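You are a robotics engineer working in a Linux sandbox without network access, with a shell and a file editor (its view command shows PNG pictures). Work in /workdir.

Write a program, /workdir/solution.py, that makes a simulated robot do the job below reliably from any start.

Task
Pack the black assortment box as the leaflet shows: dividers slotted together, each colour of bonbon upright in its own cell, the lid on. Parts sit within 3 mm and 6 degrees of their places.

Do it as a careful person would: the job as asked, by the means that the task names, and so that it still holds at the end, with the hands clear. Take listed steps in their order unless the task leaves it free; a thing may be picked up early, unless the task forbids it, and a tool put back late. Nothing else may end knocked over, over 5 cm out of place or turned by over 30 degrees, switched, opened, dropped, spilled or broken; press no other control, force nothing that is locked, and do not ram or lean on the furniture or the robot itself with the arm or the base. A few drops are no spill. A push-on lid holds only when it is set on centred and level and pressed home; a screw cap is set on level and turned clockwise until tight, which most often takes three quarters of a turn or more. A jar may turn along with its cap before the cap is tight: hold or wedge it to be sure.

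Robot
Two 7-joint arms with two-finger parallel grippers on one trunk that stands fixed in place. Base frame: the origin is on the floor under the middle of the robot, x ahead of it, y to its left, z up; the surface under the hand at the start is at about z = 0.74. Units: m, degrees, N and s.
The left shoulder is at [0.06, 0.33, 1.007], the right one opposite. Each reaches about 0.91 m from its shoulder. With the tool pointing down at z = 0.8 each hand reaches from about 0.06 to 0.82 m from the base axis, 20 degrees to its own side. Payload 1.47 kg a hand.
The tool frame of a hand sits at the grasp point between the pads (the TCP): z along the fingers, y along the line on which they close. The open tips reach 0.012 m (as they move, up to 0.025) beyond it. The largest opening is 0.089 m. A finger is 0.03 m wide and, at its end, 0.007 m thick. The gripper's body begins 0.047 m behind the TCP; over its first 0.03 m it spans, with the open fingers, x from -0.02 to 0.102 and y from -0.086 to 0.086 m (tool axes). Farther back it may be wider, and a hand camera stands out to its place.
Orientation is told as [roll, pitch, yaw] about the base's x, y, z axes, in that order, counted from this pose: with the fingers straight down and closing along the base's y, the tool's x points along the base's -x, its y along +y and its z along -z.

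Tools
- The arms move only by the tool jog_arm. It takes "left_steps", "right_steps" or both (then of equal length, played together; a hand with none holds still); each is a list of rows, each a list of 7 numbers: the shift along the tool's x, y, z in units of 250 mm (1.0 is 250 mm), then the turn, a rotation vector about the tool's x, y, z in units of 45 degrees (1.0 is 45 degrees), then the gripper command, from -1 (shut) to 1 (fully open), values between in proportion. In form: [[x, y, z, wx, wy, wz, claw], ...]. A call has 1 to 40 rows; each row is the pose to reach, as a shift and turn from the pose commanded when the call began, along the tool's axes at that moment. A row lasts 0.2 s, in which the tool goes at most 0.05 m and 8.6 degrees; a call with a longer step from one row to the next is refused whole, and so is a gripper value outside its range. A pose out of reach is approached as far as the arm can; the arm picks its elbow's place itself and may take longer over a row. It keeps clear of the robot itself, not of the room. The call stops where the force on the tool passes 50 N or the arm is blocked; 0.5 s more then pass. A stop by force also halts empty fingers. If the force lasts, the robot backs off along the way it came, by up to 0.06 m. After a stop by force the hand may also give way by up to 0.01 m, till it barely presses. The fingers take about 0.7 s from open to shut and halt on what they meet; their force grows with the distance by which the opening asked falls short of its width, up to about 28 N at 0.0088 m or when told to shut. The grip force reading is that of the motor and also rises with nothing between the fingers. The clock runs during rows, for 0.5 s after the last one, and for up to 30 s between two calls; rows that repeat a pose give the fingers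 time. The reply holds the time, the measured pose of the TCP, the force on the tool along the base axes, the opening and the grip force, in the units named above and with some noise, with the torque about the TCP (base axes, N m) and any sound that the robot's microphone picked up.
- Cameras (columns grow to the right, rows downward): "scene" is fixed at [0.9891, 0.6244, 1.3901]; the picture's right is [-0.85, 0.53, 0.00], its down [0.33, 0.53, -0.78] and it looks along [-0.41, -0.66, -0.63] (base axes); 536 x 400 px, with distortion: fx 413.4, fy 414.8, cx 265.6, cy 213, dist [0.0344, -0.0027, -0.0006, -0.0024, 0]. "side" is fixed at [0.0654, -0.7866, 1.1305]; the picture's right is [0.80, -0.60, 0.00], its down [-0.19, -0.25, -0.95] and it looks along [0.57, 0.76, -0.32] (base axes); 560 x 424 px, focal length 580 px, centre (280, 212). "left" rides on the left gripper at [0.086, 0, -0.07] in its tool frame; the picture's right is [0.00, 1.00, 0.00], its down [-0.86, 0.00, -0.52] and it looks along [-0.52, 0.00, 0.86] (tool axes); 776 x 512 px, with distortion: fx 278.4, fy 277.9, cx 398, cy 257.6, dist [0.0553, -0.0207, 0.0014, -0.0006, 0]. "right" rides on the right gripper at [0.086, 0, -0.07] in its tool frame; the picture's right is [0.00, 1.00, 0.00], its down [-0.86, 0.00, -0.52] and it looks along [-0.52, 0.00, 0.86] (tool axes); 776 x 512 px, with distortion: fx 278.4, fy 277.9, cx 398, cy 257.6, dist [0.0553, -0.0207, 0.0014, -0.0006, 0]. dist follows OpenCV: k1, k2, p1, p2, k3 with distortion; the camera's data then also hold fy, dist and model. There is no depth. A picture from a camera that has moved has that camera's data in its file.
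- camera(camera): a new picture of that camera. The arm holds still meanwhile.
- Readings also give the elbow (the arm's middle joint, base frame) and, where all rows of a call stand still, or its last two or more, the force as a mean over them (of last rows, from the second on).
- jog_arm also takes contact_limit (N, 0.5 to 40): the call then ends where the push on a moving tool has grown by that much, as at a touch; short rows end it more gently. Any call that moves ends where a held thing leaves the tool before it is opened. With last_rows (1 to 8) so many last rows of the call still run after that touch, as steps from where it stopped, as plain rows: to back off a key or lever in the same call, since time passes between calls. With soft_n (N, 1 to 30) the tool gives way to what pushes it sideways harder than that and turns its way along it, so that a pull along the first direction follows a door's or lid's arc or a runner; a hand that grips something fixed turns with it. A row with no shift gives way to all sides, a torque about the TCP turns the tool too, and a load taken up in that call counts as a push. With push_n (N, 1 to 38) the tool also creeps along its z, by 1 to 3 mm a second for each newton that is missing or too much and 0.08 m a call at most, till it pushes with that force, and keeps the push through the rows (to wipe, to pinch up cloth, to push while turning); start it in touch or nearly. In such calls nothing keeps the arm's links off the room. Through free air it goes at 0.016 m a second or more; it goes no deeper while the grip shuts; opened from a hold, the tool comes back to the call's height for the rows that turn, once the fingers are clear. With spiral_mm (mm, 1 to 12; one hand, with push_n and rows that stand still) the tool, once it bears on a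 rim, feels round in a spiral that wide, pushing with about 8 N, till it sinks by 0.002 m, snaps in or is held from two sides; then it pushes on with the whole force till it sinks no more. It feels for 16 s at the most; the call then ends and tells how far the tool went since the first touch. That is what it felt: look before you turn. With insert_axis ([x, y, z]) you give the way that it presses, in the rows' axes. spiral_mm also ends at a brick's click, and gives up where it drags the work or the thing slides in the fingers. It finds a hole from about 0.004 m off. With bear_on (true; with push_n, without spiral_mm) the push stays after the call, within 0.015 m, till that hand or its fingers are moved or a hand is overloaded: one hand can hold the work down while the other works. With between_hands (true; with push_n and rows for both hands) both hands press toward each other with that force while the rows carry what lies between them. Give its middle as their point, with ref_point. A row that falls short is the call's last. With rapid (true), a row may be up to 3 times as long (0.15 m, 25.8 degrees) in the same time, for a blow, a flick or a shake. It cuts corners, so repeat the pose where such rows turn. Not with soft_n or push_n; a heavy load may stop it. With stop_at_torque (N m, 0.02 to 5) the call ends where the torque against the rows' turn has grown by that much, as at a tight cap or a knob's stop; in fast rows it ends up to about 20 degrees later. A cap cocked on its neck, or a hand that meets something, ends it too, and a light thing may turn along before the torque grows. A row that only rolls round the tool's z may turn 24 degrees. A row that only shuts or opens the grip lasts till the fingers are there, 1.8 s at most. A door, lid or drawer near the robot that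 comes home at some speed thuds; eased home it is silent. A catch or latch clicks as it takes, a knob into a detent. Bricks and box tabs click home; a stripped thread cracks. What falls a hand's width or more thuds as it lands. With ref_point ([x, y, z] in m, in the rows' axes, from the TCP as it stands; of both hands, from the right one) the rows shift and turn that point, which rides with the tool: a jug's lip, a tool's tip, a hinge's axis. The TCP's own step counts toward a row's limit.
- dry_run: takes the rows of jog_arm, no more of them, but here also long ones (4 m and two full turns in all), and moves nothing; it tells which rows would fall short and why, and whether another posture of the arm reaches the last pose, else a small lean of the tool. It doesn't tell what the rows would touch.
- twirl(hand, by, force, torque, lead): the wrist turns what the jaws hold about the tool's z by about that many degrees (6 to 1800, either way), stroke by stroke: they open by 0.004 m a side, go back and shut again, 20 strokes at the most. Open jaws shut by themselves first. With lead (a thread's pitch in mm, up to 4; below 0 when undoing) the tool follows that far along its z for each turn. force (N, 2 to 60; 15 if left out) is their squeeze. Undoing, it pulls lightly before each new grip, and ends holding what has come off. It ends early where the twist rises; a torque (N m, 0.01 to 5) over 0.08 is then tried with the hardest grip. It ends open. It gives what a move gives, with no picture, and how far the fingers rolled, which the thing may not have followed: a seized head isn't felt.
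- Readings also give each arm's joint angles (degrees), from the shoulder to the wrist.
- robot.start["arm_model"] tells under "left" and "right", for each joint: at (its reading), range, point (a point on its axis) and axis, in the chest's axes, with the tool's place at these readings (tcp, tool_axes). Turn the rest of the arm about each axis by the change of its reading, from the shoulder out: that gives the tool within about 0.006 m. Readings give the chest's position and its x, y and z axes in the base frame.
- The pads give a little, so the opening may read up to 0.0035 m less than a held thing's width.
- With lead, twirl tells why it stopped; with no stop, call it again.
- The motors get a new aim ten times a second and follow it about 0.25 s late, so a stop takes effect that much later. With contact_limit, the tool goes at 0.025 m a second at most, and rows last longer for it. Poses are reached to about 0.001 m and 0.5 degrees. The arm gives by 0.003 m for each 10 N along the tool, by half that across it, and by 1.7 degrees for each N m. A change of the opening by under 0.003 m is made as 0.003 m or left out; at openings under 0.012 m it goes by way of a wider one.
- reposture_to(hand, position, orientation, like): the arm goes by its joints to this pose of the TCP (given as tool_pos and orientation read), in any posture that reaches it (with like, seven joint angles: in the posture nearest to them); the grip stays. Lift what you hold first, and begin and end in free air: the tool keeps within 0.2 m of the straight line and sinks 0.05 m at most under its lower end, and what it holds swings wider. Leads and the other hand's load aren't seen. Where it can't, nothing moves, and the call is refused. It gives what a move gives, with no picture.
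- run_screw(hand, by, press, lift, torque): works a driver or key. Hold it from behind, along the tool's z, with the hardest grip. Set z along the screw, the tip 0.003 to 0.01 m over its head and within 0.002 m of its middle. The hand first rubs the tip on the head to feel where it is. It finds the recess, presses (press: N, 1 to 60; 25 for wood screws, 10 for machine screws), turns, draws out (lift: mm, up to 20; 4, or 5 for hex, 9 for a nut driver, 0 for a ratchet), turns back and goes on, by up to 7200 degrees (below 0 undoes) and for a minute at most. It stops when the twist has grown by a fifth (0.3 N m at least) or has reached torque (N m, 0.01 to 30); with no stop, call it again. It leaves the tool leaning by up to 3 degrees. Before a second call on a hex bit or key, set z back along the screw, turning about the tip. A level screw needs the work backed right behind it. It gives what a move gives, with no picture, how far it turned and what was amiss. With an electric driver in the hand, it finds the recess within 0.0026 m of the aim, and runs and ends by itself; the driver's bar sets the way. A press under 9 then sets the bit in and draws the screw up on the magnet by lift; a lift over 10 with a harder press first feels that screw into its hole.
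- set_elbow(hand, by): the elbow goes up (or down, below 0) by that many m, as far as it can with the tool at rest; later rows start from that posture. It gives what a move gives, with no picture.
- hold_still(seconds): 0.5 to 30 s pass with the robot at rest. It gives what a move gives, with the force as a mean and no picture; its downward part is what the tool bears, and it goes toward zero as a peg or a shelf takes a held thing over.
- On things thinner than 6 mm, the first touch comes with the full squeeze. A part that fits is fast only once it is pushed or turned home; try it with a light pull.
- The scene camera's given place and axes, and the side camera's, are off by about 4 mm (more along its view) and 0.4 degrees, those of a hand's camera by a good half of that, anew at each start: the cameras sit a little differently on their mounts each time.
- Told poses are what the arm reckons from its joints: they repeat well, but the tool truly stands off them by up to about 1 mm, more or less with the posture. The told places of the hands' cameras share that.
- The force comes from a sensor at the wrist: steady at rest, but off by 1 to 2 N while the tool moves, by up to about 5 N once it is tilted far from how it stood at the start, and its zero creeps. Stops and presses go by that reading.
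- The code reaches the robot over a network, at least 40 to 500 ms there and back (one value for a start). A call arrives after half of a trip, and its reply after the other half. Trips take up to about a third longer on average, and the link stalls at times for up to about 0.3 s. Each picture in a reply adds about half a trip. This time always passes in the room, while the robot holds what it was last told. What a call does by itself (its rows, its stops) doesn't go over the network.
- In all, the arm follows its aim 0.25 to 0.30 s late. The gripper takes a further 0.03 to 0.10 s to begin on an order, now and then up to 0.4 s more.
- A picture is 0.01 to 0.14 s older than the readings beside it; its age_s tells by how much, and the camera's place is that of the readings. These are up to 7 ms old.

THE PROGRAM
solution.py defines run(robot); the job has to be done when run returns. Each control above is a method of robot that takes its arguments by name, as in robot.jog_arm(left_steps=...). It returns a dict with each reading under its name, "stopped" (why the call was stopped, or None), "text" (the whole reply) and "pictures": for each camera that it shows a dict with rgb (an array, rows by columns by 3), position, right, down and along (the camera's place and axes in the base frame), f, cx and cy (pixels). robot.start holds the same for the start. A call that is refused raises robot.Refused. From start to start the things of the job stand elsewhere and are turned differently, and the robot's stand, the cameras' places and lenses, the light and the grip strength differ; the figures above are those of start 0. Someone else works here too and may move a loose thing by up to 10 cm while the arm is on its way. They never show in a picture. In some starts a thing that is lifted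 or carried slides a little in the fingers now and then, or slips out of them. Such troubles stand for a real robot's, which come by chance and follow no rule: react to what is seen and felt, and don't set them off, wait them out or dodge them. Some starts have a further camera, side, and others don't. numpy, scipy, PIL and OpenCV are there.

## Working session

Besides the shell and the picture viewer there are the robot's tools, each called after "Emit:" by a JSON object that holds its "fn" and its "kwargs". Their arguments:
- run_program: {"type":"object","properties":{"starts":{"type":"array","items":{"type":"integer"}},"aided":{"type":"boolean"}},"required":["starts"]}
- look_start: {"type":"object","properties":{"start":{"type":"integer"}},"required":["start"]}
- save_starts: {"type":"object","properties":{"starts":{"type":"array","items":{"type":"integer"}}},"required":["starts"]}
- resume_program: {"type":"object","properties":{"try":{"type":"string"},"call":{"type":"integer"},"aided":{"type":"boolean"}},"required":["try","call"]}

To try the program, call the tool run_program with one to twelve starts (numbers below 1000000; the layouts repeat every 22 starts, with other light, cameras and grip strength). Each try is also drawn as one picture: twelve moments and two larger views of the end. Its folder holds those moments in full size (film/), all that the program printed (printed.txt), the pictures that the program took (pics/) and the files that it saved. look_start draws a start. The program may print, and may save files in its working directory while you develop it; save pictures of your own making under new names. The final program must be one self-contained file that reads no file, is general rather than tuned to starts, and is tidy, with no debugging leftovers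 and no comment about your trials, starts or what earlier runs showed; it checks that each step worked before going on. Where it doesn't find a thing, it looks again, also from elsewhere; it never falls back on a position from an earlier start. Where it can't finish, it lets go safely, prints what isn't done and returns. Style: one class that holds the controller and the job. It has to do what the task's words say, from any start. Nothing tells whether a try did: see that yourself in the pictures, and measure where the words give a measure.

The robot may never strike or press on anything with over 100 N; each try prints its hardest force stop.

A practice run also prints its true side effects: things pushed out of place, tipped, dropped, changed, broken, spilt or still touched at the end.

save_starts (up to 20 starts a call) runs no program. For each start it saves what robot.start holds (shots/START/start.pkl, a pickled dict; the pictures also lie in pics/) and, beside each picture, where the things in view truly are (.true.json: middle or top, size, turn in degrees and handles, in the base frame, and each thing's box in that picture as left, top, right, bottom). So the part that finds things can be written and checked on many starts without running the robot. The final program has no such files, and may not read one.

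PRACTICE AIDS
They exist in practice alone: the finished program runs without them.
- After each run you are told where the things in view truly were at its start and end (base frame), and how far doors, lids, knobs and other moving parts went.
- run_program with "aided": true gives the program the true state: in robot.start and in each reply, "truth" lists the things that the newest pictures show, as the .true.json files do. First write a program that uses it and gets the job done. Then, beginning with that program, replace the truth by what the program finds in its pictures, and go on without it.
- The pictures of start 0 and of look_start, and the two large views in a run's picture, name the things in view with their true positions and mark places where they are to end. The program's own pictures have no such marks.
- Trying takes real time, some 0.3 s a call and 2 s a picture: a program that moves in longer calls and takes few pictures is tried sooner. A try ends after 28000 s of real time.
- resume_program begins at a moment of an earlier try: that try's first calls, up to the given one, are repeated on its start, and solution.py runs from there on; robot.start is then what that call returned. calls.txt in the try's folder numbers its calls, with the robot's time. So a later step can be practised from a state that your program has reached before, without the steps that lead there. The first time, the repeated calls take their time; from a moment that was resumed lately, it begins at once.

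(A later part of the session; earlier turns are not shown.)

```bash
cd /workdir && ls && cat build.sh && wc -l src/*.py tools/*.py && cat src/vision.py
```

```text
build.sh
pics
runs
shots
solution.py
src
start0
tools
view
#!/bin/sh
# ./build.sh dev|final
cd /workdir
cat src/vision.py src/control.py > /tmp/sol.py
[ "$1" = dev ] && cat tools/devwrap.py >> /tmp/sol.py
[ -n "$2" ] && cat "$2" >> /tmp/sol.py
python -m py_compile /tmp/sol.py && cp /tmp/sol.py solution.py && wc -l solution.py
  462 src/control.py
  474 src/vision.py
   61 tools/base.py
   43 tools/boxfit.py
   17 tools/chk.py
   28 tools/col.py
   62 tools/devwrap.py
   34 tools/dims.py
   58 tools/dims2.py
   71 tools/eng.py
   26 tools/fing.py
   59 tools/joint.py
   16 tools/mont.py
   24 tools/rv.py
   15 tools/show.py
   12 tools/summ.py
   23 tools/summ2.py
   35 tools/t1.py
   22 tools/t2.py
 1542 total
"""Packs the black assortment box: the dividers, a bonbon in each cell, then the lid.

Lengths are in metres and angles in degrees. A pose is a 4 x 4 matrix. The frame of the box, a
divider or the lid lies in the middle of its foot with x along its length; that of a bonbon lies
in the middle of its dome. Things are found with the hand cameras: roughly by their colour, then
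exactly by fitting the edges of their shape to the pictures.
"""
from itertools import product
from types import SimpleNamespace as Record

import cv2
import numpy as np
from numpy.linalg import inv, norm
from scipy.spatial.transform import Rotation

# The table and the things of the job.
TABLE = 0.74
AREA, MAP_CELL = np.array([(0.26, -0.75), (1.10, 0.60)]), 0.004
BOX_INSIDE, BOX_OUTSIDE, BOX_FLANGE = (0.0619, 0.041), (0.0648, 0.0437), 0.0489
FLOOR, RIM, PITCH = 0.0062, 0.022, 0.042
DIVIDERS, THICK, HIGH = {'long divider': 0.123, 'short divider': 0.081}, 0.0024, 0.022
HOLDER_FLOOR = 0.004
DOME, DOME_HEIGHT, CUP_TOP = 0.014, 0.012, -0.0013
LID_TOP, BOW_TOP = 0.0338, 0.0496

# The leaflet's cells: the row (1 is the back one) and the column (1 is the left one).
CELLS = {'cherry': (1, 1), 'lime': (1, 0), 'lemon': (1, -1),
         'coconut': (-1, 1), 'apricot': (-1, 0), 'espresso': (-1, -1)}

# Tones are log red/green, log green/blue and log brightness, each relative to the wood.
GREY = np.array([-0.11, -0.19])
FLAVOURS = {'cherry': (0.80, -0.12, -0.35), 'lime': (-0.32, 0.57, -0.28),
            'lemon': (0.00, 0.85, -0.1), 'coconut': (-0.10, -0.16, 0.2),
            'apricot': (0.38, 0.51, -0.12), 'espresso': (0.12, -0.08, -0.8),
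            'rose': (0.25, -0.33, -0.05), 'blueberry': (0.15, -0.75, -0.15)}

# What grows across an edge, going outward, as weights of red, green and blue.
FROM_DARK, FROM_GOLD, FROM_RED, ANY = (0.5, 0.4, 0.1), (-0.5, -0.4, 0.9), (-0.9, 0.6, 0.3), (0, 0, 0)

X, Y, Z = np.eye(3)
OPEN = 0.0887


# Geometry

def frame(place=(0, 0, 0), axes=np.eye(3)):
    pose = np.eye(4)
    pose[:3, :3], pose[:3, 3] = axes, place
    return pose


def turn(axis, angle):
    return frame(axes=Rotation.from_rotvec(np.radians(angle) * axis).as_matrix())


def apply(pose, points):
    return np.asarray(points) @ pose[:3, :3].T + pose[:3, 3]


def unit(vectors):
    return vectors / (norm(vectors, axis=-1, keepdims=True) + 1e-12)


def wrap(angle):
    return (angle + 180) % 360 - 180


def bearing(vector):
    return np.degrees(np.arctan2(vector[1], vector[0]))


def lean(pose):
    """The angle between a thing's z axis and the vertical."""
    return np.degrees(np.arccos(np.clip(pose[2, 2], -1, 1)))


def apart(a, b):
    return norm(a[:3, 3] - b[:3, 3])


def tip_depth(gap):
    """How far the finger tips reach beyond the TCP at this opening."""
    return np.sqrt(0.05 ** 2 - (gap / 2 - 0.0105) ** 2) - 0.0249


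CAMERA = frame((0.086, 0, -0.07), np.array([(0, 1, 0), (-0.8559, 0, -0.5172), (-0.5172, 0, 0.8559)]).T)


# Pictures

def told_camera(picture):
    axes = np.array([picture['right'], picture['down'], picture['along']]).T
    return frame(picture['position'], Rotation.from_matrix(axes).as_matrix())


def make_view(picture, tool, mount, gap):
    """A hand camera's picture with its lens, its place, its tones and the part clear of the fingers."""
    view = Record(focal=np.array([picture['f'], picture.get('fy', picture['f'])]),
                  centre=np.array([picture['cx'], picture['cy']]),
                  dist=np.array(picture.get('dist', np.zeros(5)), float),
                  image=cv2.GaussianBlur(picture['rgb'].astype(np.float32), (0, 0), 0.6),
                  tool=tool, camera=mount, gap=gap)
    view.clear = np.zeros(view.image.shape[:2], np.uint8)
    view.clear[3:int(view.centre[1] + 0.7 * view.focal[1]), 3:-3] = 1
    tip, half = tip_depth(gap), gap / 2
    sections = [[(0.0155, half, 0.0075, tip), (0.017, half, 0.008, tip - 0.02)],
                [(0.017, half, 0.012, tip - 0.018), (0.017, half, 0.018, tip - 0.04)],
                [(0.014, half, 0.02, tip - 0.038), (0.018, 0.004, 0.052, -0.056)]]
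    for side, section in product((-1, 1), sections):
        corners = [(s * x, side * (y + t * width), z) for x, y, width, z in section for s in (-1, 1) for t in (0, 1)]
        cv2.fillConvexPoly(view.clear, cv2.convexHull(project(view, corners).round().astype(np.int32)), 0)
    view.camera = tool @ mount
    logs = np.log(view.image + 4) - wood_colour(view)
    view.tone = np.dstack([-np.diff(logs), logs.max(2)]).astype(np.float32)
    return view


def wood_colour(view):
    """The log colour of the table top: the commonest hue near that of wood."""
    pixels = view.image[::4, ::4][view.clear[::4, ::4] > 0]
    logs = np.log(pixels[pixels[:, 1] >= min(50, np.median(pixels[:, 1]))] + 4)
    hues, hue = -np.diff(logs), np.array([0.17, 0.28])
    for radius in (0.22, 0.12, 0.07, 0.05):
        distance = norm(hues - hue, axis=1)
        near = distance <= max(radius, distance.min())
        hue = np.median(hues[near], 0)
    return np.median(logs[near], 0)


def seen_from(view, camera):
    return Record(**{**vars(view), 'camera': camera})


def project(view, points):
    local = (np.asarray(points) - view.camera[:3, 3]) @ view.camera[:3, :3]
    x, y = (local[..., k] / np.maximum(local[..., 2], 1e-3) for k in (0, 1))
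    k1, k2, p1, p2, k3 = view.dist
    r = np.minimum(x * x + y * y, 3.0)
    gain = 1 + r * (k1 + r * (k2 + r * k3))
    bent = np.stack([x * gain + 2 * p1 * x * y + p2 * (r + 2 * x * x),
                     y * gain + 2 * p2 * x * y + p1 * (r + 2 * y * y)], -1)
    return np.clip(bent * view.focal + view.centre, -5000, 5000)


def on_level(view, pixels, height):
    """Where the rays through these pixels meet the level plane at this height."""
    lens = np.array([(view.focal[0], 0, view.centre[0]), (0, view.focal[1], view.centre[1]), (0, 0, 1)])
    flat = cv2.undistortPoints(np.array(pixels, float).reshape(-1, 1, 2), lens, view.dist).reshape(-1, 2)
    rays = np.c_[flat, np.ones(len(flat))] @ view.camera[:3, :3].T
    return view.camera[:3, 3] + rays * (view.camera[2, 3] - height) / np.maximum(-rays[:, 2:], 0.05)


def sample(image, pixels):
    """The image at these pixels, 0 outside it."""
    flat = pixels.reshape(-1, 1, 2).astype(np.float32)
    parts = [cv2.remap(image, flat[k:k + 30000], None, cv2.INTER_LINEAR) for k in range(0, len(flat), 30000)]
    return np.concatenate(parts or [image[:0, 0, None]]).reshape(pixels.shape[:-1] + image.shape[2:])


def patches(view, mask, height):
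    """The patches of a mask that are wholly in sight, as rectangles on the level plane at this height."""
    bridge = 1 + 2 * int(np.ceil(0.004 * view.focal[0] / (view.camera[2, 3] - height)))
    mask = cv2.morphologyEx(mask.astype(np.uint8), cv2.MORPH_CLOSE, np.ones((bridge, bridge), np.uint8)) & view.clear
    inside = cv2.erode(view.clear, np.ones((3, 3), np.uint8))
    for contour in cv2.findContours(mask, cv2.RETR_LIST, cv2.CHAIN_APPROX_NONE)[0]:
        if len(contour) < 40 or not inside[contour[:, 0, 1], contour[:, 0, 0]].all():
            continue
        outline = on_level(view, contour[:, 0], height)[:, :2]
        middle, sides, yaw = cv2.minAreaRect(outline.astype(np.float32))
        if ((AREA[0] < middle) & (middle < AREA[1])).all():
            yield Record(length=max(sides), width=min(sides),
                         pose=frame((*middle, TABLE)) @ turn(Z, yaw + 90 * (sides[1] > sides[0])))


def table_grid(step):
    x, y = np.meshgrid(*(np.arange(low, high, step) for low, high in AREA.T), indexing='ij')
    return np.dstack([x, y, np.full_like(x, TABLE)])


# Shapes. Each gives the edges seen from an eye as rows of point, tangent, outward and colour change.

def edges_at(points, tangents, outward, change):
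    return np.stack(np.broadcast_arrays(points, tangents, outward, change), 1)


def edge(start, end, outward, change, count):
    start, run = np.array(start, float), np.subtract(end, start)
    return edges_at(start + np.outer((np.arange(count) + 0.5) / count, run), unit(run), outward, change)


def finger_edges(gap):
    """The fingers in the frame in which the camera is meant to sit."""
    tip, parts = tip_depth(gap), []
    for side in (-1, 1):
        def at(x, y, z):
            return x / 1000, side * (gap / 2 + y / 1000), tip + z / 1000
        parts += [edge(at(-14.43, 0.07, -8), at(-14.43, 0.07, -26), -side * Y, FROM_DARK, 14),
                  edge(at(8, 0.19, -0.49), at(-8, 0.19, -0.49), -side * Y, FROM_DARK, 14),
                  edge(at(16.09, 6.92, -6), at(16.09, 6.92, -15), side * Y, FROM_DARK, 8),
                  edge(at(8.04, 13.9, -19), at(8.04, 13.9, -31), side * Y, FROM_DARK, 10),
                  edge(at(13.74, 2.8, 0.67), at(13.74, 5.2, 0.67), Z, FROM_DARK, 8)]
    edges = np.concatenate(parts)
    edges[:, 0] -= CAMERA[:3, 3]
    edges[:, :3] = edges[:, :3] @ CAMERA[:3, :3]
    return edges


def box_edges(eye):
    parts = []
    for k, side in product((0, 1), (-1, 1)):
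        out, along = side * (X, Y)[k], (Y, X)[k]
        foot = (0.071, BOX_FLANGE)[k]
        steps = [(BOX_OUTSIDE[k], 0.0201), (foot, 0.006), (foot, 0.0)]
        reach, height = max(steps, key=lambda step: (step[0] - eye @ out) / (eye[2] - step[1]))
        if k == 1 or reach < foot:
            middle = out * reach + Z * height
            parts.append(edge(middle - 0.036 * along, middle + 0.036 * along, out, FROM_DARK, 24))
        middle = out * BOX_INSIDE[k] + Z * (RIM if eye @ out > BOX_INSIDE[k] else FLOOR)
        for low, high in ([(-34, -9), (9, 34)], [(-54, -30), (-12, 12), (30, 54)])[k]:
            parts.append(edge(middle + along * low / 1000, middle + along * high / 1000, -out, FROM_DARK, 10))
    return np.concatenate(parts)


def block_edges(eye, low, high, change, counts):
    """The outline of an upright block between two corners."""
    middle, half = np.add(low, high) / 2, np.subtract(high, low) / 2
    parts = []
    for k, s, t in product(range(3), (-1, 1), (-1, 1)):
        along, a, b = np.roll(np.eye(3), -k, 0) * [[1], [s], [t]]
        centre = middle + (a + b) * half
        if counts[k] and ((eye - centre) @ a > 0) != ((eye - centre) @ b > 0):
            parts.append(edge(centre - 0.9 * along * half, centre + 0.9 * along * half, a + b, change, counts[k]))
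    return np.concatenate(parts)


def divider_edges(eye, length):
    """The part of a divider that stands out of the holder."""
    return block_edges(eye, (-length / 2, -THICK / 2, 0.008), (length / 2, THICK / 2, HIGH), FROM_GOLD, (24, 4, 6))


def lid_edges(eye):
    """The ribbon and the bow: the rest of the lid is clear."""
    parts = []
    for end, side in product((-1, 1), (-1, 1)):
        parts.append(edge((end * 0.036, side * 0.0039, LID_TOP), (end * 0.064, side * 0.0039, LID_TOP),
                          side * Y, FROM_RED, 10))
        if side * eye[1] < 0.008:
            parts.append(edge((end * 0.014, side * 0.0077, BOW_TOP), (end * 0.02, side * 0.0077, BOW_TOP),
                              side * Y, FROM_RED, 4))
        if side > 0 and end * eye[0] < 0.06:
            parts.append(edge((end * 0.0692, -0.003, LID_TOP), (end * 0.0692, 0.003, LID_TOP), end * X, FROM_RED, 10))
    return np.concatenate(parts)


def bonbon_edges(eye, flavour):
    """The dome's outline, the foot of its paper cup and, where the dome is the lighter, the cup's rim."""
    sight, around = unit(eye), np.radians(np.arange(0, 360, 10))[:, None]
    across = unit(np.cross(sight, Z + 1e-3 * X))
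    out = np.cos(around) * across + np.sin(around) * np.cross(across, sight)
    share = DOME / norm(eye)
    points = DOME * (share * sight + np.sqrt(1 - share ** 2) * out)
    parts = [edges_at(points, np.cross(sight, out), out, ANY)[points[:, 2] > CUP_TOP + 0.001]]
    out = np.cos(around) * X + np.sin(around) * Y
    for radius, height, way in [(0.0132, -DOME_HEIGHT, -Z), (0.0139, CUP_TOP, Z)][:1 + (flavour != 'espresso')]:
        points = radius * out + height * Z
        facing = (unit(eye - points) * out).sum(1) * (-1 if way[2] < 0 and eye[2] < height else 1)
        parts.append(edges_at(points, np.cross(Z, out), way, FROM_DARK)[facing > 0.12])
    if abs(sight[2]) < 0.8:
        parts += [edge(side * 0.0134 * across - 0.011 * Z, side * 0.0143 * across - 0.002 * Z,
                       side * across, FROM_DARK, 3) for side in (-1, 1)]
    return np.concatenate(parts)


# Fitting

def edge_offsets(view, pixels, normals, change, reach):
    """How far along each normal the strongest edge of the right kind lies, and whether there is one."""
    steps = np.arange(-reach - 1.5, reach + 1.6, 0.5)
    profile = sample(view.image, pixels[:, None] + steps[:, None] * normals[:, None])
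    slope = (profile[:, 4:] + profile[:, 3:-1] - profile[:, 1:-3] - profile[:, :-4]) / 2
    slope = np.where(change.any(1)[:, None], (slope * change[:, None]).sum(2), norm(slope, axis=2) / 1.4)
    best = slope[:, 1:-1].argmax(1) + 1
    before, peak, after = (slope[np.arange(len(best)), best + k] for k in (-1, 0, 1))
    offsets = steps[best + 2] + 0.25 * (before - after) / np.minimum(before - 2 * peak + after, -1e-6)
    found = (peak > 8) & (peak >= before) & (peak >= after)
    return np.where(found, offsets, 0), found


def fit(shape, pose, views, slack, reaches=(6, 4, 2, 2)):
    """Moves a pose until the edges of its shape lie on those in the pictures.

    slack holds the expected error of the pose along (mm) and about (degrees) its own axes. The
    result also tells how many edge points were confirmed, and their share of those in sight.
    """
    stiffness = np.diag(1 / np.r_[np.array(slack[:3]) / 1000, np.radians(slack[3:])].clip(1e-6) ** 2)
    moved = np.zeros(6)
    for reach in reaches:
        rows = []
        for view in views:
            local = seen_from(view, inv(pose) @ view.camera)
            edges = shape(local.camera[:3, 3])
            edges = edges[sample(view.clear, project(local, edges[:, 0])) > 0]
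            pixels = project(local, edges[:, 0])
            flow = (project(local, edges[:, :1] + 1e-5 * np.eye(3)) - pixels[:, None]) / 1e-5
            tangents, outward = (np.einsum('nk,nkj->nj', edges[:, k], flow) for k in (1, 2))
            normals = unit(tangents[:, ::-1] * (-1, 1))
            normals *= np.sign((normals * outward).sum(1, keepdims=True))
            pull = np.einsum('nkj,nj->nk', flow, normals)
            rows.append(np.c_[pull, np.cross(edges[:, 0], pull),
                              np.transpose(edge_offsets(view, pixels, normals, edges[:, 3], reach))])
        rows = np.concatenate(rows)
        effect, offsets, found = rows[:, :6], rows[:, 6], rows[:, 7] > 0
        step = np.zeros(6)
        for k in range(8):
            misfit = (offsets - effect @ step) / max(0.6, reach * 0.6 ** k / 1.5)
            weights = found / (1 + misfit ** 2) ** 2 / (0.2 + 0.003 * len(rows))
            step = np.linalg.solve(effect.T * weights @ effect + stiffness,
                                   effect.T @ (weights * offsets) - stiffness @ moved)
        moved += step
        pose = pose @ frame(step[:3], Rotation.from_rotvec(step[3:]).as_matrix())
    count = (found & (abs(offsets - effect @ step) < 1)).sum()
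    return Record(pose=pose, count=count, share=count / max(len(rows), 1))


def fit_mount(views):
    """The true place of a hand camera on its gripper, from where it sees the open fingers."""
    edges = finger_edges(views[0].gap)
    views = [Record(**{**vars(view), 'camera': frame(), 'clear': np.ones_like(view.clear)}) for view in views]
    return CAMERA @ inv(fit(lambda eye: edges, frame(), views, (3, 3, 3, 0.23, 0.23, 0.23), (14, 8, 4, 2, 2)).pose)


# Finding things

def good(fits, share, count):
    """The fits that the pictures confirm, the best first."""
    return sorted((f for f in fits if f.share > share and f.count >= count), key=lambda f: -f.share * f.count)


def fit_thing(name, pose, views, slack, reaches=(5, 3, 2, 2)):
    """Fits the shape that goes with a thing's name."""
    def shape(eye):
        if name in DIVIDERS:
            return divider_edges(eye, DIVIDERS[name])
        return bonbon_edges(eye, name) if name in FLAVOURS else {'box': box_edges, 'lid': lid_edges}[name](eye)
    return Record(name=name, **vars(fit(shape, pose, views, slack, reaches)))


def find_boxes(view):
    guesses = [p.pose for p in patches(view, view.tone[..., 2] < -0.7, TABLE + RIM / 2)
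               if 0.115 < p.length < 0.19 and 0.075 < p.width < 0.15]
    return good((fit_thing('box', pose, [view], (8, 8, 1, 0, 0, 5), (8, 5, 3, 2)) for pose in guesses), 0.6, 80)


def find_lids(view):
    red = (view.tone[..., 0] > 0.3) & (view.tone[..., 0] - view.tone[..., 1] > 0.55)
    guesses = [p.pose for p in patches(view, red, TABLE + LID_TOP) if 0.11 < p.length < 0.18 and p.width < 0.06]
    return good((fit_thing('lid', pose, [view], (6, 6, 1, 0, 0, 8), (8, 5, 3, 2)) for pose in guesses), 0.65, 30)


def is_gold(tone):
    return (tone[..., 1] > 0.25) & (abs(tone[..., 0]) < 0.25)


def find_dividers(view):
    """The dividers that stand in the holder."""
    fits = []
    for patch in patches(view, is_gold(view.tone), TABLE + 0.019):
        if 0.07 < patch.length < 0.15 and patch.width < 0.025:
            name = 'long divider' if patch.length > 0.11 else 'short divider'
            fits.append(fit_thing(name, patch.pose @ frame(HOLDER_FLOOR * Z), [view], (4, 3, 1, 0, 0, 3)))
    return good(fits, 0.6, 25)


def facing_axes(view, places):
    """For each place, two axes square to the line of sight and the direction to the camera."""
    sight = unit(view.camera[:3, 3] - places)
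    across = unit(np.cross(Y, sight))
    return np.stack([across, np.cross(sight, across), sight], -2)


def tones_round(view, places, offsets):
    """The tones at these offsets, square to the line of sight, from each place."""
    return sample(view.tone, project(view, places[:, None] + offsets @ facing_axes(view, places)[:, :2]))


def likeness(tones, flavour):
    """From 0 to 1: how well tones suit a flavour's dome, in glare or in shade."""
    hue, known = tones[..., :2] - GREY, FLAVOURS[flavour][:2] - GREY
    strength = (hue @ known / (known @ known)).clip(0.58, 1.3)
    shade = (abs(tones[..., 2] - FLAVOURS[flavour][2]) - 0.3).clip(0)
    return (1.4 - np.hypot(norm(hue - strength[..., None] * known, axis=-1), 0.5 * shade) / 0.14).clip(0, 1)


STANCES = [np.eye(4)] + [turn(Z, yaw) @ turn(Y, tilt) for tilt in (26, 56, 88) for yaw in range(0, 360, 24)]


def match_bonbon(view, place):
    """The flavour and pose of a bonbon near a place that best explain the tones there."""
    cell, half, search = 0.0014, 14, 6
    steps = cell * np.arange(-half - search, half + search + 1)
    offsets = np.dstack(np.meshgrid(steps, steps, indexing='ij'))
    tones = tones_round(view, place[None], offsets.reshape(-1, 2)).reshape(offsets.shape[:2] + (3,))
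    dark = np.interp(-tones[..., 2], (0.2, 0.6, 1.4), (0, 0.5, 1))
    layers = np.float32([likeness(tones, flavour) for flavour in FLAVOURS] + [dark])
    windows = np.lib.stride_tricks.sliding_window_view(layers, (2 * half + 1,) * 2, (1, 2))
    windows = windows.reshape(len(FLAVOURS) + 1, (2 * search + 1) ** 2, -1)

    axes = facing_axes(view, place)
    ups = np.array([axes @ stance[:3, 2] for stance in STANCES])
    flat = offsets[search:-search, search:-search].reshape(-1, 2)
    slant, way = norm(ups[:, :2], axis=1), unit(ups[:, :2] + 1e-9)
    along, across = flat @ way.T, flat @ (way[:, ::-1] * (-1, 1)).T
    bulge = abs(ups[:, 2]) * np.sqrt((0.0137 ** 2 - across ** 2).clip(0))
    height = np.sqrt((DOME ** 2 - (flat ** 2).sum(1, keepdims=True)).clip(0))
    dome = (height > 0) & (along * slant + height * ups[:, 2] > CUP_TOP)
    cup = (abs(across) < 0.0137) & (along > -DOME_HEIGHT * slant - bulge) & (along < CUP_TOP * slant + bulge) & ~dome
    in_dome, in_cup = windows[:-1] @ np.float32(dome), windows[-1] @ np.float32(cup)
    score = in_dome + in_cup - 0.4 * (dome | cup).sum(0)
    score[..., 0] += 12
    flavour, shift, stance = np.unravel_index(score.argmax(), score.shape)
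    shift_xy = cell * (np.array(divmod(shift, 2 * search + 1)) - search)
    return Record(flavour=list(FLAVOURS)[flavour], pose=frame(place + shift_xy @ axes[:2]) @ STANCES[stance],
                  dome=(in_dome[flavour, shift, stance] + 1) / (dome[:, stance].sum() + 2),
                  cup=(in_cup[shift, stance] + 20) / (cup[:, stance].sum() + 20))


def find_bonbons(view, allowed):
    """The bonbons in sight at the places that allowed accepts, the clearest first."""
    grid = table_grid(0.003) + 0.016 * Z
    pixels = project(view, grid)
    likely = (sample(view.clear, pixels) > 0) & (norm(sample(view.tone, pixels), axis=2) > 0.17) & allowed(grid)
    around = np.radians(np.arange(0, 360, 30))
    inner, outer = (tones_round(view, grid[likely], radius * np.c_[np.cos(around), np.sin(around)])
                    for radius in (0.0095, 0.0185))
    score = np.zeros(likely.shape, np.float32)
    score[likely] = (norm(outer - inner, axis=2) / 0.35).clip(0, 1).mean(1)
    score = cv2.blur(score, (2, 2))
    peaks = (score > 0.45) & (score == cv2.dilate(score, np.ones((9, 9), np.uint8)))
    fits = []
    for place in grid[peaks][np.argsort(-score[peaks])][:40]:
        match = match_bonbon(view, place)
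        if match.dome > 0.6 and match.cup > 0.45:
            tilt = 8 * (lean(match.pose) > 1)
            fits.append(fit_thing(match.flavour, match.pose, [view], (3, 3, 4, tilt, tilt, 0), (4, 3, 2, 2)))
    fits = good(fits, 0.6, 16)
    return [f for k, f in enumerate(fits) if all(apart(f.pose, other.pose) > 0.022 for other in fits[:k])]


def bare_table(views):
    """The cells of the table's map in which one of the views shows wood."""
    grid = table_grid(MAP_CELL)
    bare = np.zeros(grid.shape[:2], bool)
    for view in views:
        pixels = project(view, grid)
        tone = sample(view.tone, pixels)
        wood = (sample(view.clear, pixels) > 0) & (norm(tone[..., :2], axis=2) < 0.11) & (tone[..., 2] > -0.7)
        _, labels, sizes, _ = cv2.connectedComponentsWithStats(
            cv2.morphologyEx(np.uint8(wood), cv2.MORPH_OPEN, np.ones((3, 3), np.uint8)), connectivity=4)
        bare |= (labels > 0) & (sizes[labels, cv2.CC_STAT_AREA] * MAP_CELL ** 2 > 0.008)
    return bare


def distance_map(taken):
    return cv2.distanceTransform(np.uint8(~taken), cv2.DIST_L2, 5).clip(0, 1000) * MAP_CELL


def read_map(distances, points):
    cells = ((points[..., :2] - AREA[0]) / MAP_CELL).round().astype(int).clip(0, np.array(distances.shape) - 1)
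    return distances[cells[..., 0], cells[..., 1]]


def within(pose, half, points):
    """Which points lie over a rectangle of these half sides about a pose."""
    return (abs(apply(inv(pose), points)[..., :2]) < half).all(-1)
```

```bash
cd /workdir && cat src/control.py
```

```text
# The robot

HANDS = {'left': 1, 'right': -1}
DOWN = turn(Y, 180)
ARM, WRIST_BACK, WRIST_SIDE = 0.6488, 0.247, 0.076
TRAVEL_HEIGHT = TABLE + 0.064
HOVER = 0.05


def pointing(place, yaw, tilt=0.0):
    """A tool pose: fingers down, turned by yaw, then tilted so that the camera's side rises."""
    return frame(place) @ turn(Z, yaw) @ turn(Y, tilt) @ DOWN


def raised(pose, by):
    return frame(by * Z) @ pose


def finger_points(gap):
    """Points on the outside of the fingers, in the tool frame."""
    sections = [(0.008, 0, 0), (0.008, 0.007, 0), (0.015, 0, 0.008), (0.015, 0.007, 0.008),
                (0.016, 0.014, 0.02), (0.02, 0.028, 0.045)]
    return np.array([(s * x, t * (gap / 2 + y), tip_depth(gap) - z)
                     for x, y, z in sections for s in (-1, 0, 1) for t in (-1, 1)])


BODY_POINTS = np.array([(x, s * y, z) for s in (-1, 0, 1) for x, y, z in [
    (-0.02, 0.07, -0.05), (0.02, 0.07, -0.05), (0.06, 0.03, -0.047), (0.102, 0.03, -0.047), (0.11, 0.03, -0.1),
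    (-0.04, 0.04, -0.09), (-0.065, 0.04, -0.13), (0.05, 0.05, -0.15), (-0.05, 0.05, -0.22), (0.05, 0.05, -0.22)]])


def posture(hand, tool):
    """The reach that is left at a tool pose, the wrist's twist there and the bearing of the arm."""
    arm = tool[:3, 3] - WRIST_BACK * tool[:3, 2] - (0.06, 0.33 * HANDS[hand], 1.007)
    x, y, z = arm @ tool[:3, :3]
    return Record(spare=ARM - np.hypot(z, np.hypot(x, y) - WRIST_SIDE), twist=bearing((x, y)), bearing=bearing(arm))


def shortfall(value, wanted):
    """0 where a value is as large as wanted, 1 where it is zero, and steeply more below that."""
    return max(0.0, 1 - value / wanted) ** 2 + 100 * max(0.0, -value / wanted)


def grips_for(thing):
    """The ways to hold a thing: the tool's pose in the thing's frame, and the openings to use."""
    def way(place, yaw, tilt, wide, tight, width, cost=0.0):
        tips = pointing(place, yaw, tilt)
        lowest = apply(tips, finger_points(width) - tip_depth(width) * Z)[:, 2].min()
        pose = raised(tips, place[2] - lowest) @ frame(-tip_depth(width) * Z)
        return Record(pose=pose, wide=wide, tight=tight, width=width, cost=cost + abs(tilt) / 30)

    if thing.name == 'lid':
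        return [way((0, 0, LID_TOP + 0.003), yaw, tilt, *((0.075, 0.0, 0.052, 0.5) if yaw % 180 else (0.042, 0.0, 0.018)))
                for yaw in range(0, 360, 90) for tilt in range(0, 45, 4)]
    if thing.name in DIVIDERS:
        offset = 0.0195 * (thing.name == 'short divider')
        return [way((side * offset, 0, HIGH - 0.011), 90 - 90 * side, tilt, 0.02, 0.0, THICK)
                for side in (-1, 1) for tilt in (-12, -6, 0, 6, 12, 18)]
    return [way((0, 0, -0.003), yaw, tilt, 0.044, 0.025, 2 * DOME)
            for yaw in range(0, 360, 15) for tilt in (-16, -8, 0, 8, 16, 24)]


class Packer:
    """Drives the robot through the leaflet's steps."""

    def __init__(self, robot):
        self.robot = robot
        self.readings, self.tool = {}, {}
        self.read(robot.start)
        self.aim = dict(self.tool)
        self.gap = dict.fromkeys(HANDS, OPEN)
        self.mount = dict.fromkeys(HANDS, CAMERA)
        self.told = {hand: inv(self.tool[hand]) @ told_camera(robot.start['pictures'][hand]) for hand in HANDS}
        self.box = self.to_tall = self.to_low = None
        self.sightings = []

    # Moving

    def read(self, reply):
        self.readings.update(reply)
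        for hand in HANDS:
            axes = Rotation.from_euler('xyz', self.readings[hand + '_orientation'], degrees=True).as_matrix()
            self.tool[hand] = frame(self.readings[hand + '_tool_pos'], axes) @ DOWN

    def path(self, hand, goal, step=0.045, start=None):
        """Poses on the straight way to a goal, turning the way that the wrist allows."""
        start = self.aim[hand] if start is None else start
        yaw = wrap(bearing(goal[:, 1]) - bearing(start[:, 1]))
        if abs(yaw) > 5 or apart(start, goal) > 0.15:
            now, then = posture(hand, start), posture(hand, goal)
            twist = HANDS[hand] * self.readings[hand + '_joint angles'][6]
            expected = then.twist - twist + wrap(then.bearing - now.bearing)
            yaw = expected + wrap(yaw - expected)
        rest = Rotation.from_matrix((inv(start) @ turn(Z, -yaw) @ goal)[:3, :3]).as_rotvec(degrees=True)
        count = int(max(apart(start, goal) / step, np.hypot(yaw, norm(rest)) / 8)) + 1
        return [frame(start[:3, 3] + share * (goal - start)[:3, 3],
                      (turn(Z, share * yaw) @ start @ turn(unit(rest), share * norm(rest)))[:3, :3])
                for share in np.arange(1, count + 1) / count]

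    def jog(self, paths, **options):
        """Plays a list of poses for each hand named; False if the arm was stopped or fell short.

        Rows count from the pose last commanded. That pose is kept in self.aim and drawn toward
        the measured one, which averages out the joints' friction.
        """
        count, before = max(map(len, paths.values())), dict(self.aim)
        for first in range(0, count, 40):
            steps = {}
            for hand, poses in paths.items():
                part = (poses + poses[-1:] * count)[first:min(first + 40, count)]
                steps[hand + '_steps'] = [
                    [*map(float, move[:3, 3] / 0.25),
                     *map(float, Rotation.from_matrix(move[:3, :3]).as_rotvec(degrees=True) / 45),
                     float(2 * self.gap[hand] / OPEN - 1)] for move in inv(self.aim[hand]) @ part]
                self.aim[hand] = part[-1]
            self.read(self.robot.jog_arm(**steps, **options))
            if self.readings['stopped']:
                break
        arrived = not self.readings['stopped']
        for hand in paths:
            error = inv(self.aim[hand]) @ self.tool[hand]
            twist = Rotation.from_matrix(error[:3, :3]).as_rotvec(degrees=True)
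            touching = norm(self.readings[hand + '_wrist_force']) > 2.5
            if self.readings['stopped'] or (not touching and (norm(error[:3, 3]) > 0.003 or norm(twist) > 1.5)):
                self.aim[hand], arrived = self.tool[hand], False
            elif not touching and apart(before[hand], self.aim[hand]) > 0.002:
                self.aim[hand] = self.aim[hand] @ frame(0.3 * error[:3, 3]) @ turn(twist, 0.3)
        return arrived

    def move(self, hand, goal, step=0.045, **options):
        return self.jog({hand: self.path(hand, goal, step)}, **options)

    def settle(self, hand, goal, tolerance):
        """Takes out what the joints' friction left of the way to a goal."""
        for _ in range(4):
            error = (goal - self.tool[hand])[:3, 3]
            if (abs(error) < tolerance).all():
                break
            self.move(hand, frame(0.6 * error) @ self.aim[hand] if norm(error) < 0.0015 else goal, contact_limit=5)
        return not self.readings['stopped']

    def set_gap(self, hand, gap):
        self.gap[hand] = gap
        self.jog({hand: [self.aim[hand]]})

    def travel(self, hand, goal, hanging=0.0):
        """Goes up, over everything on the table and round the leaflet, and down to a pose."""
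        def above(pose):
            lowest = apply(pose, np.r_[finger_points(self.gap[hand]), BODY_POINTS])[:, 2].min()
            return raised(pose, max(0.0, TRAVEL_HEIGHT + hanging - lowest))

        start = self.aim[hand]
        if norm((goal - start)[:2, 3]) < 0.02 and goal[:3, 0] @ start[:3, 0] > 0.97:
            return self.move(hand, goal, 0.02) or self.move(hand, goal, 0.02)
        poses = [above(pose) for pose in self.path(hand, above(goal), 0.04, above(start))]
        bow = np.sin(np.pi * np.arange(1, len(poses) + 1) / len(poses))
        for back in np.arange(0, 0.16, 0.02):
            detour = [frame(-back * share * X) @ pose for share, pose in zip(bow, poses)]
            if min(self.room(pose) for pose in detour) >= min(0.015, self.room(poses[0]), self.room(poses[-1])):
                break
        way = self.path(hand, above(start), 0.016) + [above(start)] + detour + detour[-1:]
        way += self.path(hand, goal, 0.02, way[-1])
        rows = [frame((a + (b - a) * k / count)[:3, 3], b[:3, :3]) for a, b in zip([start] + way, way)
                for count in [int(apart(a, b) / 0.047) + 1] for k in range(1, count + 1)]
        return self.jog({hand: rows}) or (apart(goal, self.tool[hand]) < 0.03 and self.move(hand, goal, 0.02))

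    def park(self, but=None):
        for hand, side in HANDS.items():
            home = pointing((0.38, 0.46 * side, 0.98), 180)
            if hand != but and apart(self.tool[hand], home) > 0.03:
                self.travel(hand, home)

    # Looking

    def look(self, hand):
        picture = self.robot.camera(camera=hand)['pictures'][hand]
        self.tool[hand] = told_camera(picture) @ inv(self.told[hand])
        return make_view(picture, self.tool[hand], self.mount[hand], self.readings[hand + '_finger_gap'])

    def survey(self, stations):
        """Looks down with both hands from each station: forward, sideways, height, yaw and tilt."""
        views = {hand: [] for hand in HANDS}
        for x, y, z, yaw, tilt in stations:
            self.jog({hand: self.path(hand, pointing((x, side * y, z), 180 + side * yaw, tilt))
                      for hand, side in HANDS.items()})
            for hand in HANDS:
                views[hand].append(self.look(hand))
        return views

    def get_bearings(self):
        """Calibrates the hand cameras, finds the box and the parts, and maps what is in the way."""
        views = []
        first = {hand: make_view(self.robot.start['pictures'][hand], self.tool[hand], CAMERA, OPEN) for hand in HANDS}
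        for hand, seen in self.survey([(0.50, 0.26, 0.98, 0, 0), (0.64, 0.31, 1.01, 0, 26)]).items():
            self.mount[hand] = fit_mount([first[hand]] + seen)
            views += [seen_from(view, view.tool @ self.mount[hand]) for view in [first[hand]] + seen]
        boxes = good((box for view in views for box in find_boxes(view)), 0, 0)
        if not boxes:
            raise RuntimeError('the box was not found')
        pose = boxes[0].pose
        self.box = frame((*pose[:2, 3], TABLE)) @ turn(Z, bearing(pose[:, 0]) % 180 - 180)

        grid, bare = table_grid(MAP_CELL), bare_table(views)
        big = ~bare & ~within(self.box, (0.11, 0.075), grid) & (grid[..., 0] > 0.55)
        self.to_tall = distance_map(big & (distance_map(distance_map(~big) > 0.075) < 0.105))
        for view in views:
            self.notice(view)
        for thing in self.sightings:
            if thing.name in FLAVOURS and thing.votes > 0.5:
                bare |= norm(grid[..., :2] - thing.pose[:2, 3], axis=2) < 0.028
            elif thing.name == 'lid':
                bare &= ~within(thing.pose, (0.07, 0.049), grid)
        self.to_low = distance_map(~bare)

    def notice(self, view):
        """Notes the loose things that a view shows, and returns them."""
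        def allowed(points):
            return (read_map(self.to_tall, points) > 0) & ~within(self.box, BOX_OUTSIDE, points)

        things = [thing for thing in find_dividers(view) + find_lids(view) + find_bonbons(view, allowed)
                  if allowed(thing.pose[:3, 3])]
        for thing in things:
            same = [old for old in self.sightings if old.name == thing.name and apart(old.pose, thing.pose) < 0.022]
            thing.range = apart(view.camera, thing.pose)
            nearest = min([thing] + same, key=lambda seen: seen.range - 0.05 * (seen is thing))
            nearest.votes = thing.share ** 3 + sum(old.votes for old in same)
            self.forget(*same)
            self.sightings.append(nearest)
        return things

    def forget(self, *things):
        self.sightings = [seen for seen in self.sightings if all(seen is not thing for thing in things)]

    def locate(self, name):
        """The surest sighting of a thing; without one, looks again from one place after another."""
        for station in [None, (0.50, 0.26, 0.98, 0, 0), (0.64, 0.31, 1.01, 0, 26), (0.40, 0.2, 0.96, -90, 0)]:
            if station:
                self.park()
                for views in self.survey([station]).values():
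                    self.notice(views[0])
            sightings = [seen for seen in self.sightings if seen.name == name]
            if sightings:
                return max(sightings, key=lambda seen: seen.votes)
        raise RuntimeError(f'the {name} was not found')

    def refit_box(self, view):
        """The box as this hand sees it from where it stands."""
        box = fit_thing('box', self.box, [view], (2.5, 2.5, 0.8, 0, 0, 0.8), (7, 4, 2, 2))
        if box.share > 0.5 and box.count > 50:
            self.box = frame((*box.pose[:2, 3], TABLE), box.pose[:3, :3])
            return box.pose
        return self.box

    # Planning

    def room(self, tool):
        """How far the hand is from the leaflet, which leans back, and from other big things."""
        points = apply(tool, BODY_POINTS)
        return read_map(self.to_tall, points - 0.3 * (points[:, 2:] - TABLE) * X).min() - MAP_CELL

    def strain(self, hand, tool):
        """The cost of a tool pose for an arm: reach, twist and room."""
        low, high = posture(hand, tool), posture(hand, tool @ frame(-HOVER * Z))
        return (3 * shortfall(min(low.spare, high.spare) - 0.003, 0.025) + 2 * shortfall(165 - abs(low.twist), 70)
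                + 4 * shortfall(self.room(tool) - 0.002, 0.04) - 1.5 * min(low.spare, 0.15)
                + shortfall(apply(tool, BODY_POINTS)[:, 2].min() - TABLE - 0.03, 0.025))

    def crowding(self, thing, tool, gap):
        """The cost of the fingers coming near other things while they take this one."""
        fingers = apply(tool, finger_points(gap))
        others = [seen.pose[:3, 3] for seen in self.sightings
                  if seen.name in FLAVOURS and apart(seen.pose, thing.pose) > 0.022]
        nearest = min((norm(fingers - other, axis=1).min() - DOME for other in others), default=1.0)
        cost = 5 * shortfall(nearest - 0.001, 0.015) + 2 * shortfall(fingers[:, 2].min() - TABLE - 0.002, 0.004)
        if thing.name in FLAVOURS:
            near = np.maximum(read_map(self.to_low, fingers), fingers[:, 2] - TABLE - 0.035)
            cost += 4 * (1 - near / 0.014).clip(0).mean() + (np.degrees(tool[2, 1]) / 5) ** 2
        return cost

    def plan(self, thing, places):
        """The cheapest hand and grip that take a thing from where it is to one of the places."""
        plans = []
        for grip in grips_for(thing):
            tool = thing.pose @ grip.pose
            cost = grip.cost + self.crowding(thing, tool, grip.wide)
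            plans += [Record(hand=hand, grip=grip, cost=cost + self.strain(hand, tool)) for hand in HANDS]
        best = None
        for plan in sorted(plans, key=lambda plan: plan.cost):
            if best and plan.cost > best.cost + 0.3:
                break
            cost, plan.place = min(((self.strain(plan.hand, self.box @ place @ plan.grip.pose), place)
                                    for place in places), key=lambda pair: pair[0])
            plan.cost += cost
            best = plan if not best or plan.cost < best.cost else best
        return best

    # Taking

    def take(self, name, places):
        """Finds a thing, looks at it closely and grips it. Returns the plan and its pose in the hand."""
        for _ in range(8):
            thing = self.locate(name)
            plan = self.plan(thing, places)
            hand, grip = plan.hand, plan.grip
            self.park(but=hand)
            self.gap[hand] = grip.wide
            self.travel(hand, thing.pose @ grip.pose @ frame(-HOVER * Z))
            view = self.look(hand)
            seen = self.confirm(thing, view)
            if not seen or self.crowding(seen, seen.pose @ grip.pose, grip.wide) > plan.cost + 3:
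                continue
            goal = seen.pose @ grip.pose
            near = self.path(hand, goal @ frame(-0.032 * Z), 0.01)
            if self.jog({hand: near + self.path(hand, goal, 0.005, near[-1])}, contact_limit=5):
                seen = self.refine(seen, [view, self.look(hand)])
                if seen.share > 0.6 and self.close_on(hand, seen, grip):
                    self.forget(*(old for old in self.sightings if apart(old.pose, seen.pose) < 0.022))
                    plan.name, plan.held = name, self.squared(inv(self.tool[hand]) @ seen.pose, grip)
                    return plan
            self.set_gap(hand, grip.wide)
            self.move(hand, self.aim[hand] @ frame(-HOVER * Z), 0.02)
        raise RuntimeError(f'the {name} could not be gripped')

    def confirm(self, thing, view):
        """The thing as a close view shows it, if it is still where and how it was thought to be."""
        seen = self.refine(thing, [view], (8, 5, 3, 2))
        found = [other for other in self.notice(view) if other.name == thing.name]
        near = [other for other in found if apart(other.pose, thing.pose) < 0.015]
        if thing.name in FLAVOURS:
            if near and near[0].pose[:3, 2] @ thing.pose[:3, 2] > 0.96:
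                return self.refine(Record(name=thing.name, pose=frame(near[0].pose[:3, 3], thing.pose[:3, :3])), [view])
        elif seen.share > 0.75 and apart(seen.pose, thing.pose) < 0.012:
            return seen
        if not near:
            self.forget(thing)
        return None

    @staticmethod
    def refine(thing, views, reaches=(4, 3, 2, 2)):
        tilt = 6 * (lean(thing.pose) > 1)
        slack = (3, 3, 3, tilt, tilt, 0) if thing.name in FLAVOURS else (3, 3, 0.8, 0, 0, 3)
        return fit_thing(thing.name, thing.pose, views, slack, reaches)

    def close_on(self, hand, thing, grip):
        """Centres the fingers on a thing and closes them; True if they then hold its width."""
        if not self.settle(hand, thing.pose @ grip.pose, 0.001):
            return False
        self.set_gap(hand, grip.tight)
        return self.holding(hand, grip)

    def holding(self, hand, grip):
        gap = self.readings[hand + '_finger_gap']
        return max(grip.tight + 0.0008, grip.width - 0.004) < gap < grip.width + 0.003

    @staticmethod
    def squared(held, grip):
        """A pose in the hand once the fingers have centred the thing and squared it up."""
        meant = inv(grip.pose)
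        change = Rotation.from_matrix(held[:3, :3] @ meant[:3, :3].T).as_rotvec(degrees=True)
        return frame(held[:3, 3] * (1, 0, 1), (turn(Y, change[1]) @ meant)[:3, :3])

    def in_hand(self, load, view, slack):
        """Fits the held thing in the frame of the hand."""
        return fit_thing(load.name, load.held, [seen_from(view, self.mount[load.hand])], slack)

    def let_go(self, hand, gap):
        self.set_gap(hand, gap)
        self.move(hand, self.aim[hand] @ frame(-0.045 * Z), 0.015)

    # The leaflet's steps

    def put_divider(self, name, offset):
        spot = frame((offset, 0, FLOOR)) @ turn(Z, 90 * (name == 'short divider'))
        load = self.take(name, [spot, spot @ turn(Z, 180)])
        hand = load.hand

        def at(box, height):
            return raised(box @ load.place, height) @ inv(load.held)

        self.travel(hand, at(self.box, 0.03), 0.012)
        view = self.look(hand)
        box = self.refit_box(view)
        self.in_hand(load, view, (2, 0.3, 0.5, 0, 0, 0.3))
        shift = 0.0
        for _ in range(6):
            aim = box @ load.place @ frame(shift * X) @ inv(load.place)
            self.move(hand, at(aim, 0.019), 0.004)
            self.move(hand, at(aim, 0.012), 0.0015, contact_limit=3)
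            if not self.readings['stopped']:
                break
            self.read(self.robot.hold_still(seconds=0.5))
            self.look(hand)
            torque = np.array(self.readings[hand + '_ft_torque']) @ (box @ load.place)[:3, 1]
            shift += 0.0007 * np.sign(torque)
            self.move(hand, at(aim, 0.03))
        self.move(hand, raised(self.aim[hand], -0.014), 0.002, contact_limit=4)
        self.look(hand)
        self.let_go(hand, 0.014)
        view = self.look(hand)
        box = self.refit_box(view)
        return fit_thing(name, box @ load.place, [view], (2, 2, 2, 0, 2, 2))

    def put_bonbon(self, name):
        row, column = CELLS[name]
        seat = frame((-column * PITCH, row * PITCH / 2, FLOOR + DOME_HEIGHT))
        load = self.take(name, [seat @ turn(Z, yaw) @ frame(0.0145 * Z) for yaw in range(0, 360, 30)])
        hand = load.hand

        def over(box, clearance):
            tool = box @ load.place @ inv(load.held)
            lowest = apply(tool, finger_points(load.grip.width))[:, 2].min()
            return raised(tool, box[2, 3] + FLOOR + HIGH + clearance - lowest)

        self.travel(hand, over(self.box, 0.022), 0.012)
        view = self.look(hand)
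        box = self.refit_box(view)
        self.in_hand(load, view, (1, 0.5, 3, 0, 0, 0))
        self.move(hand, over(box, 0.0018), 0.004, contact_limit=4)
        view = self.look(hand)
        box = self.refit_box(view)
        self.in_hand(load, view, (1, 0.5, 3, 0, 0, 0))
        self.settle(hand, over(box, 0.0018), (0.0005, 0.0005, 0.001))
        self.let_go(hand, 0.034)
        view = self.look(hand)
        box = self.refit_box(view)
        return fit_thing(name, box @ seat, [view], (3, 3, 0.5, 0, 0, 0))

    def put_lid(self):
        seat = frame(0.006 * Z)
        load = self.take('lid', [seat, seat @ turn(Z, 180)])
        hand = load.hand

        def at(box, height):
            return raised(box @ load.place, height) @ inv(load.held)

        self.travel(hand, at(self.box, 0.04), 0.04)
        view = self.look(hand)
        box = self.refit_box(view)
        self.in_hand(load, view, (2, 1, 2, 0, 2, 1))
        self.move(hand, at(box, 0.022), 0.005)
        self.move(hand, at(box, -0.003), 0.002, contact_limit=12)
        self.look(hand)
        self.let_go(hand, load.grip.wide)
        view = self.look(hand)
        box = self.refit_box(view)
        return fit_thing('lid', box @ load.place, [view], (2, 2, 2, 0, 2, 2))

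    def pack(self):
        self.get_bearings()
        self.put_divider('long divider', 0.0)
        for offset in (-PITCH / 2, PITCH / 2):
            self.put_divider('short divider', offset)
        for name in CELLS:
            self.put_bonbon(name)
        self.put_lid()
        self.park()


def run(robot):
    Packer(robot).pack()
```

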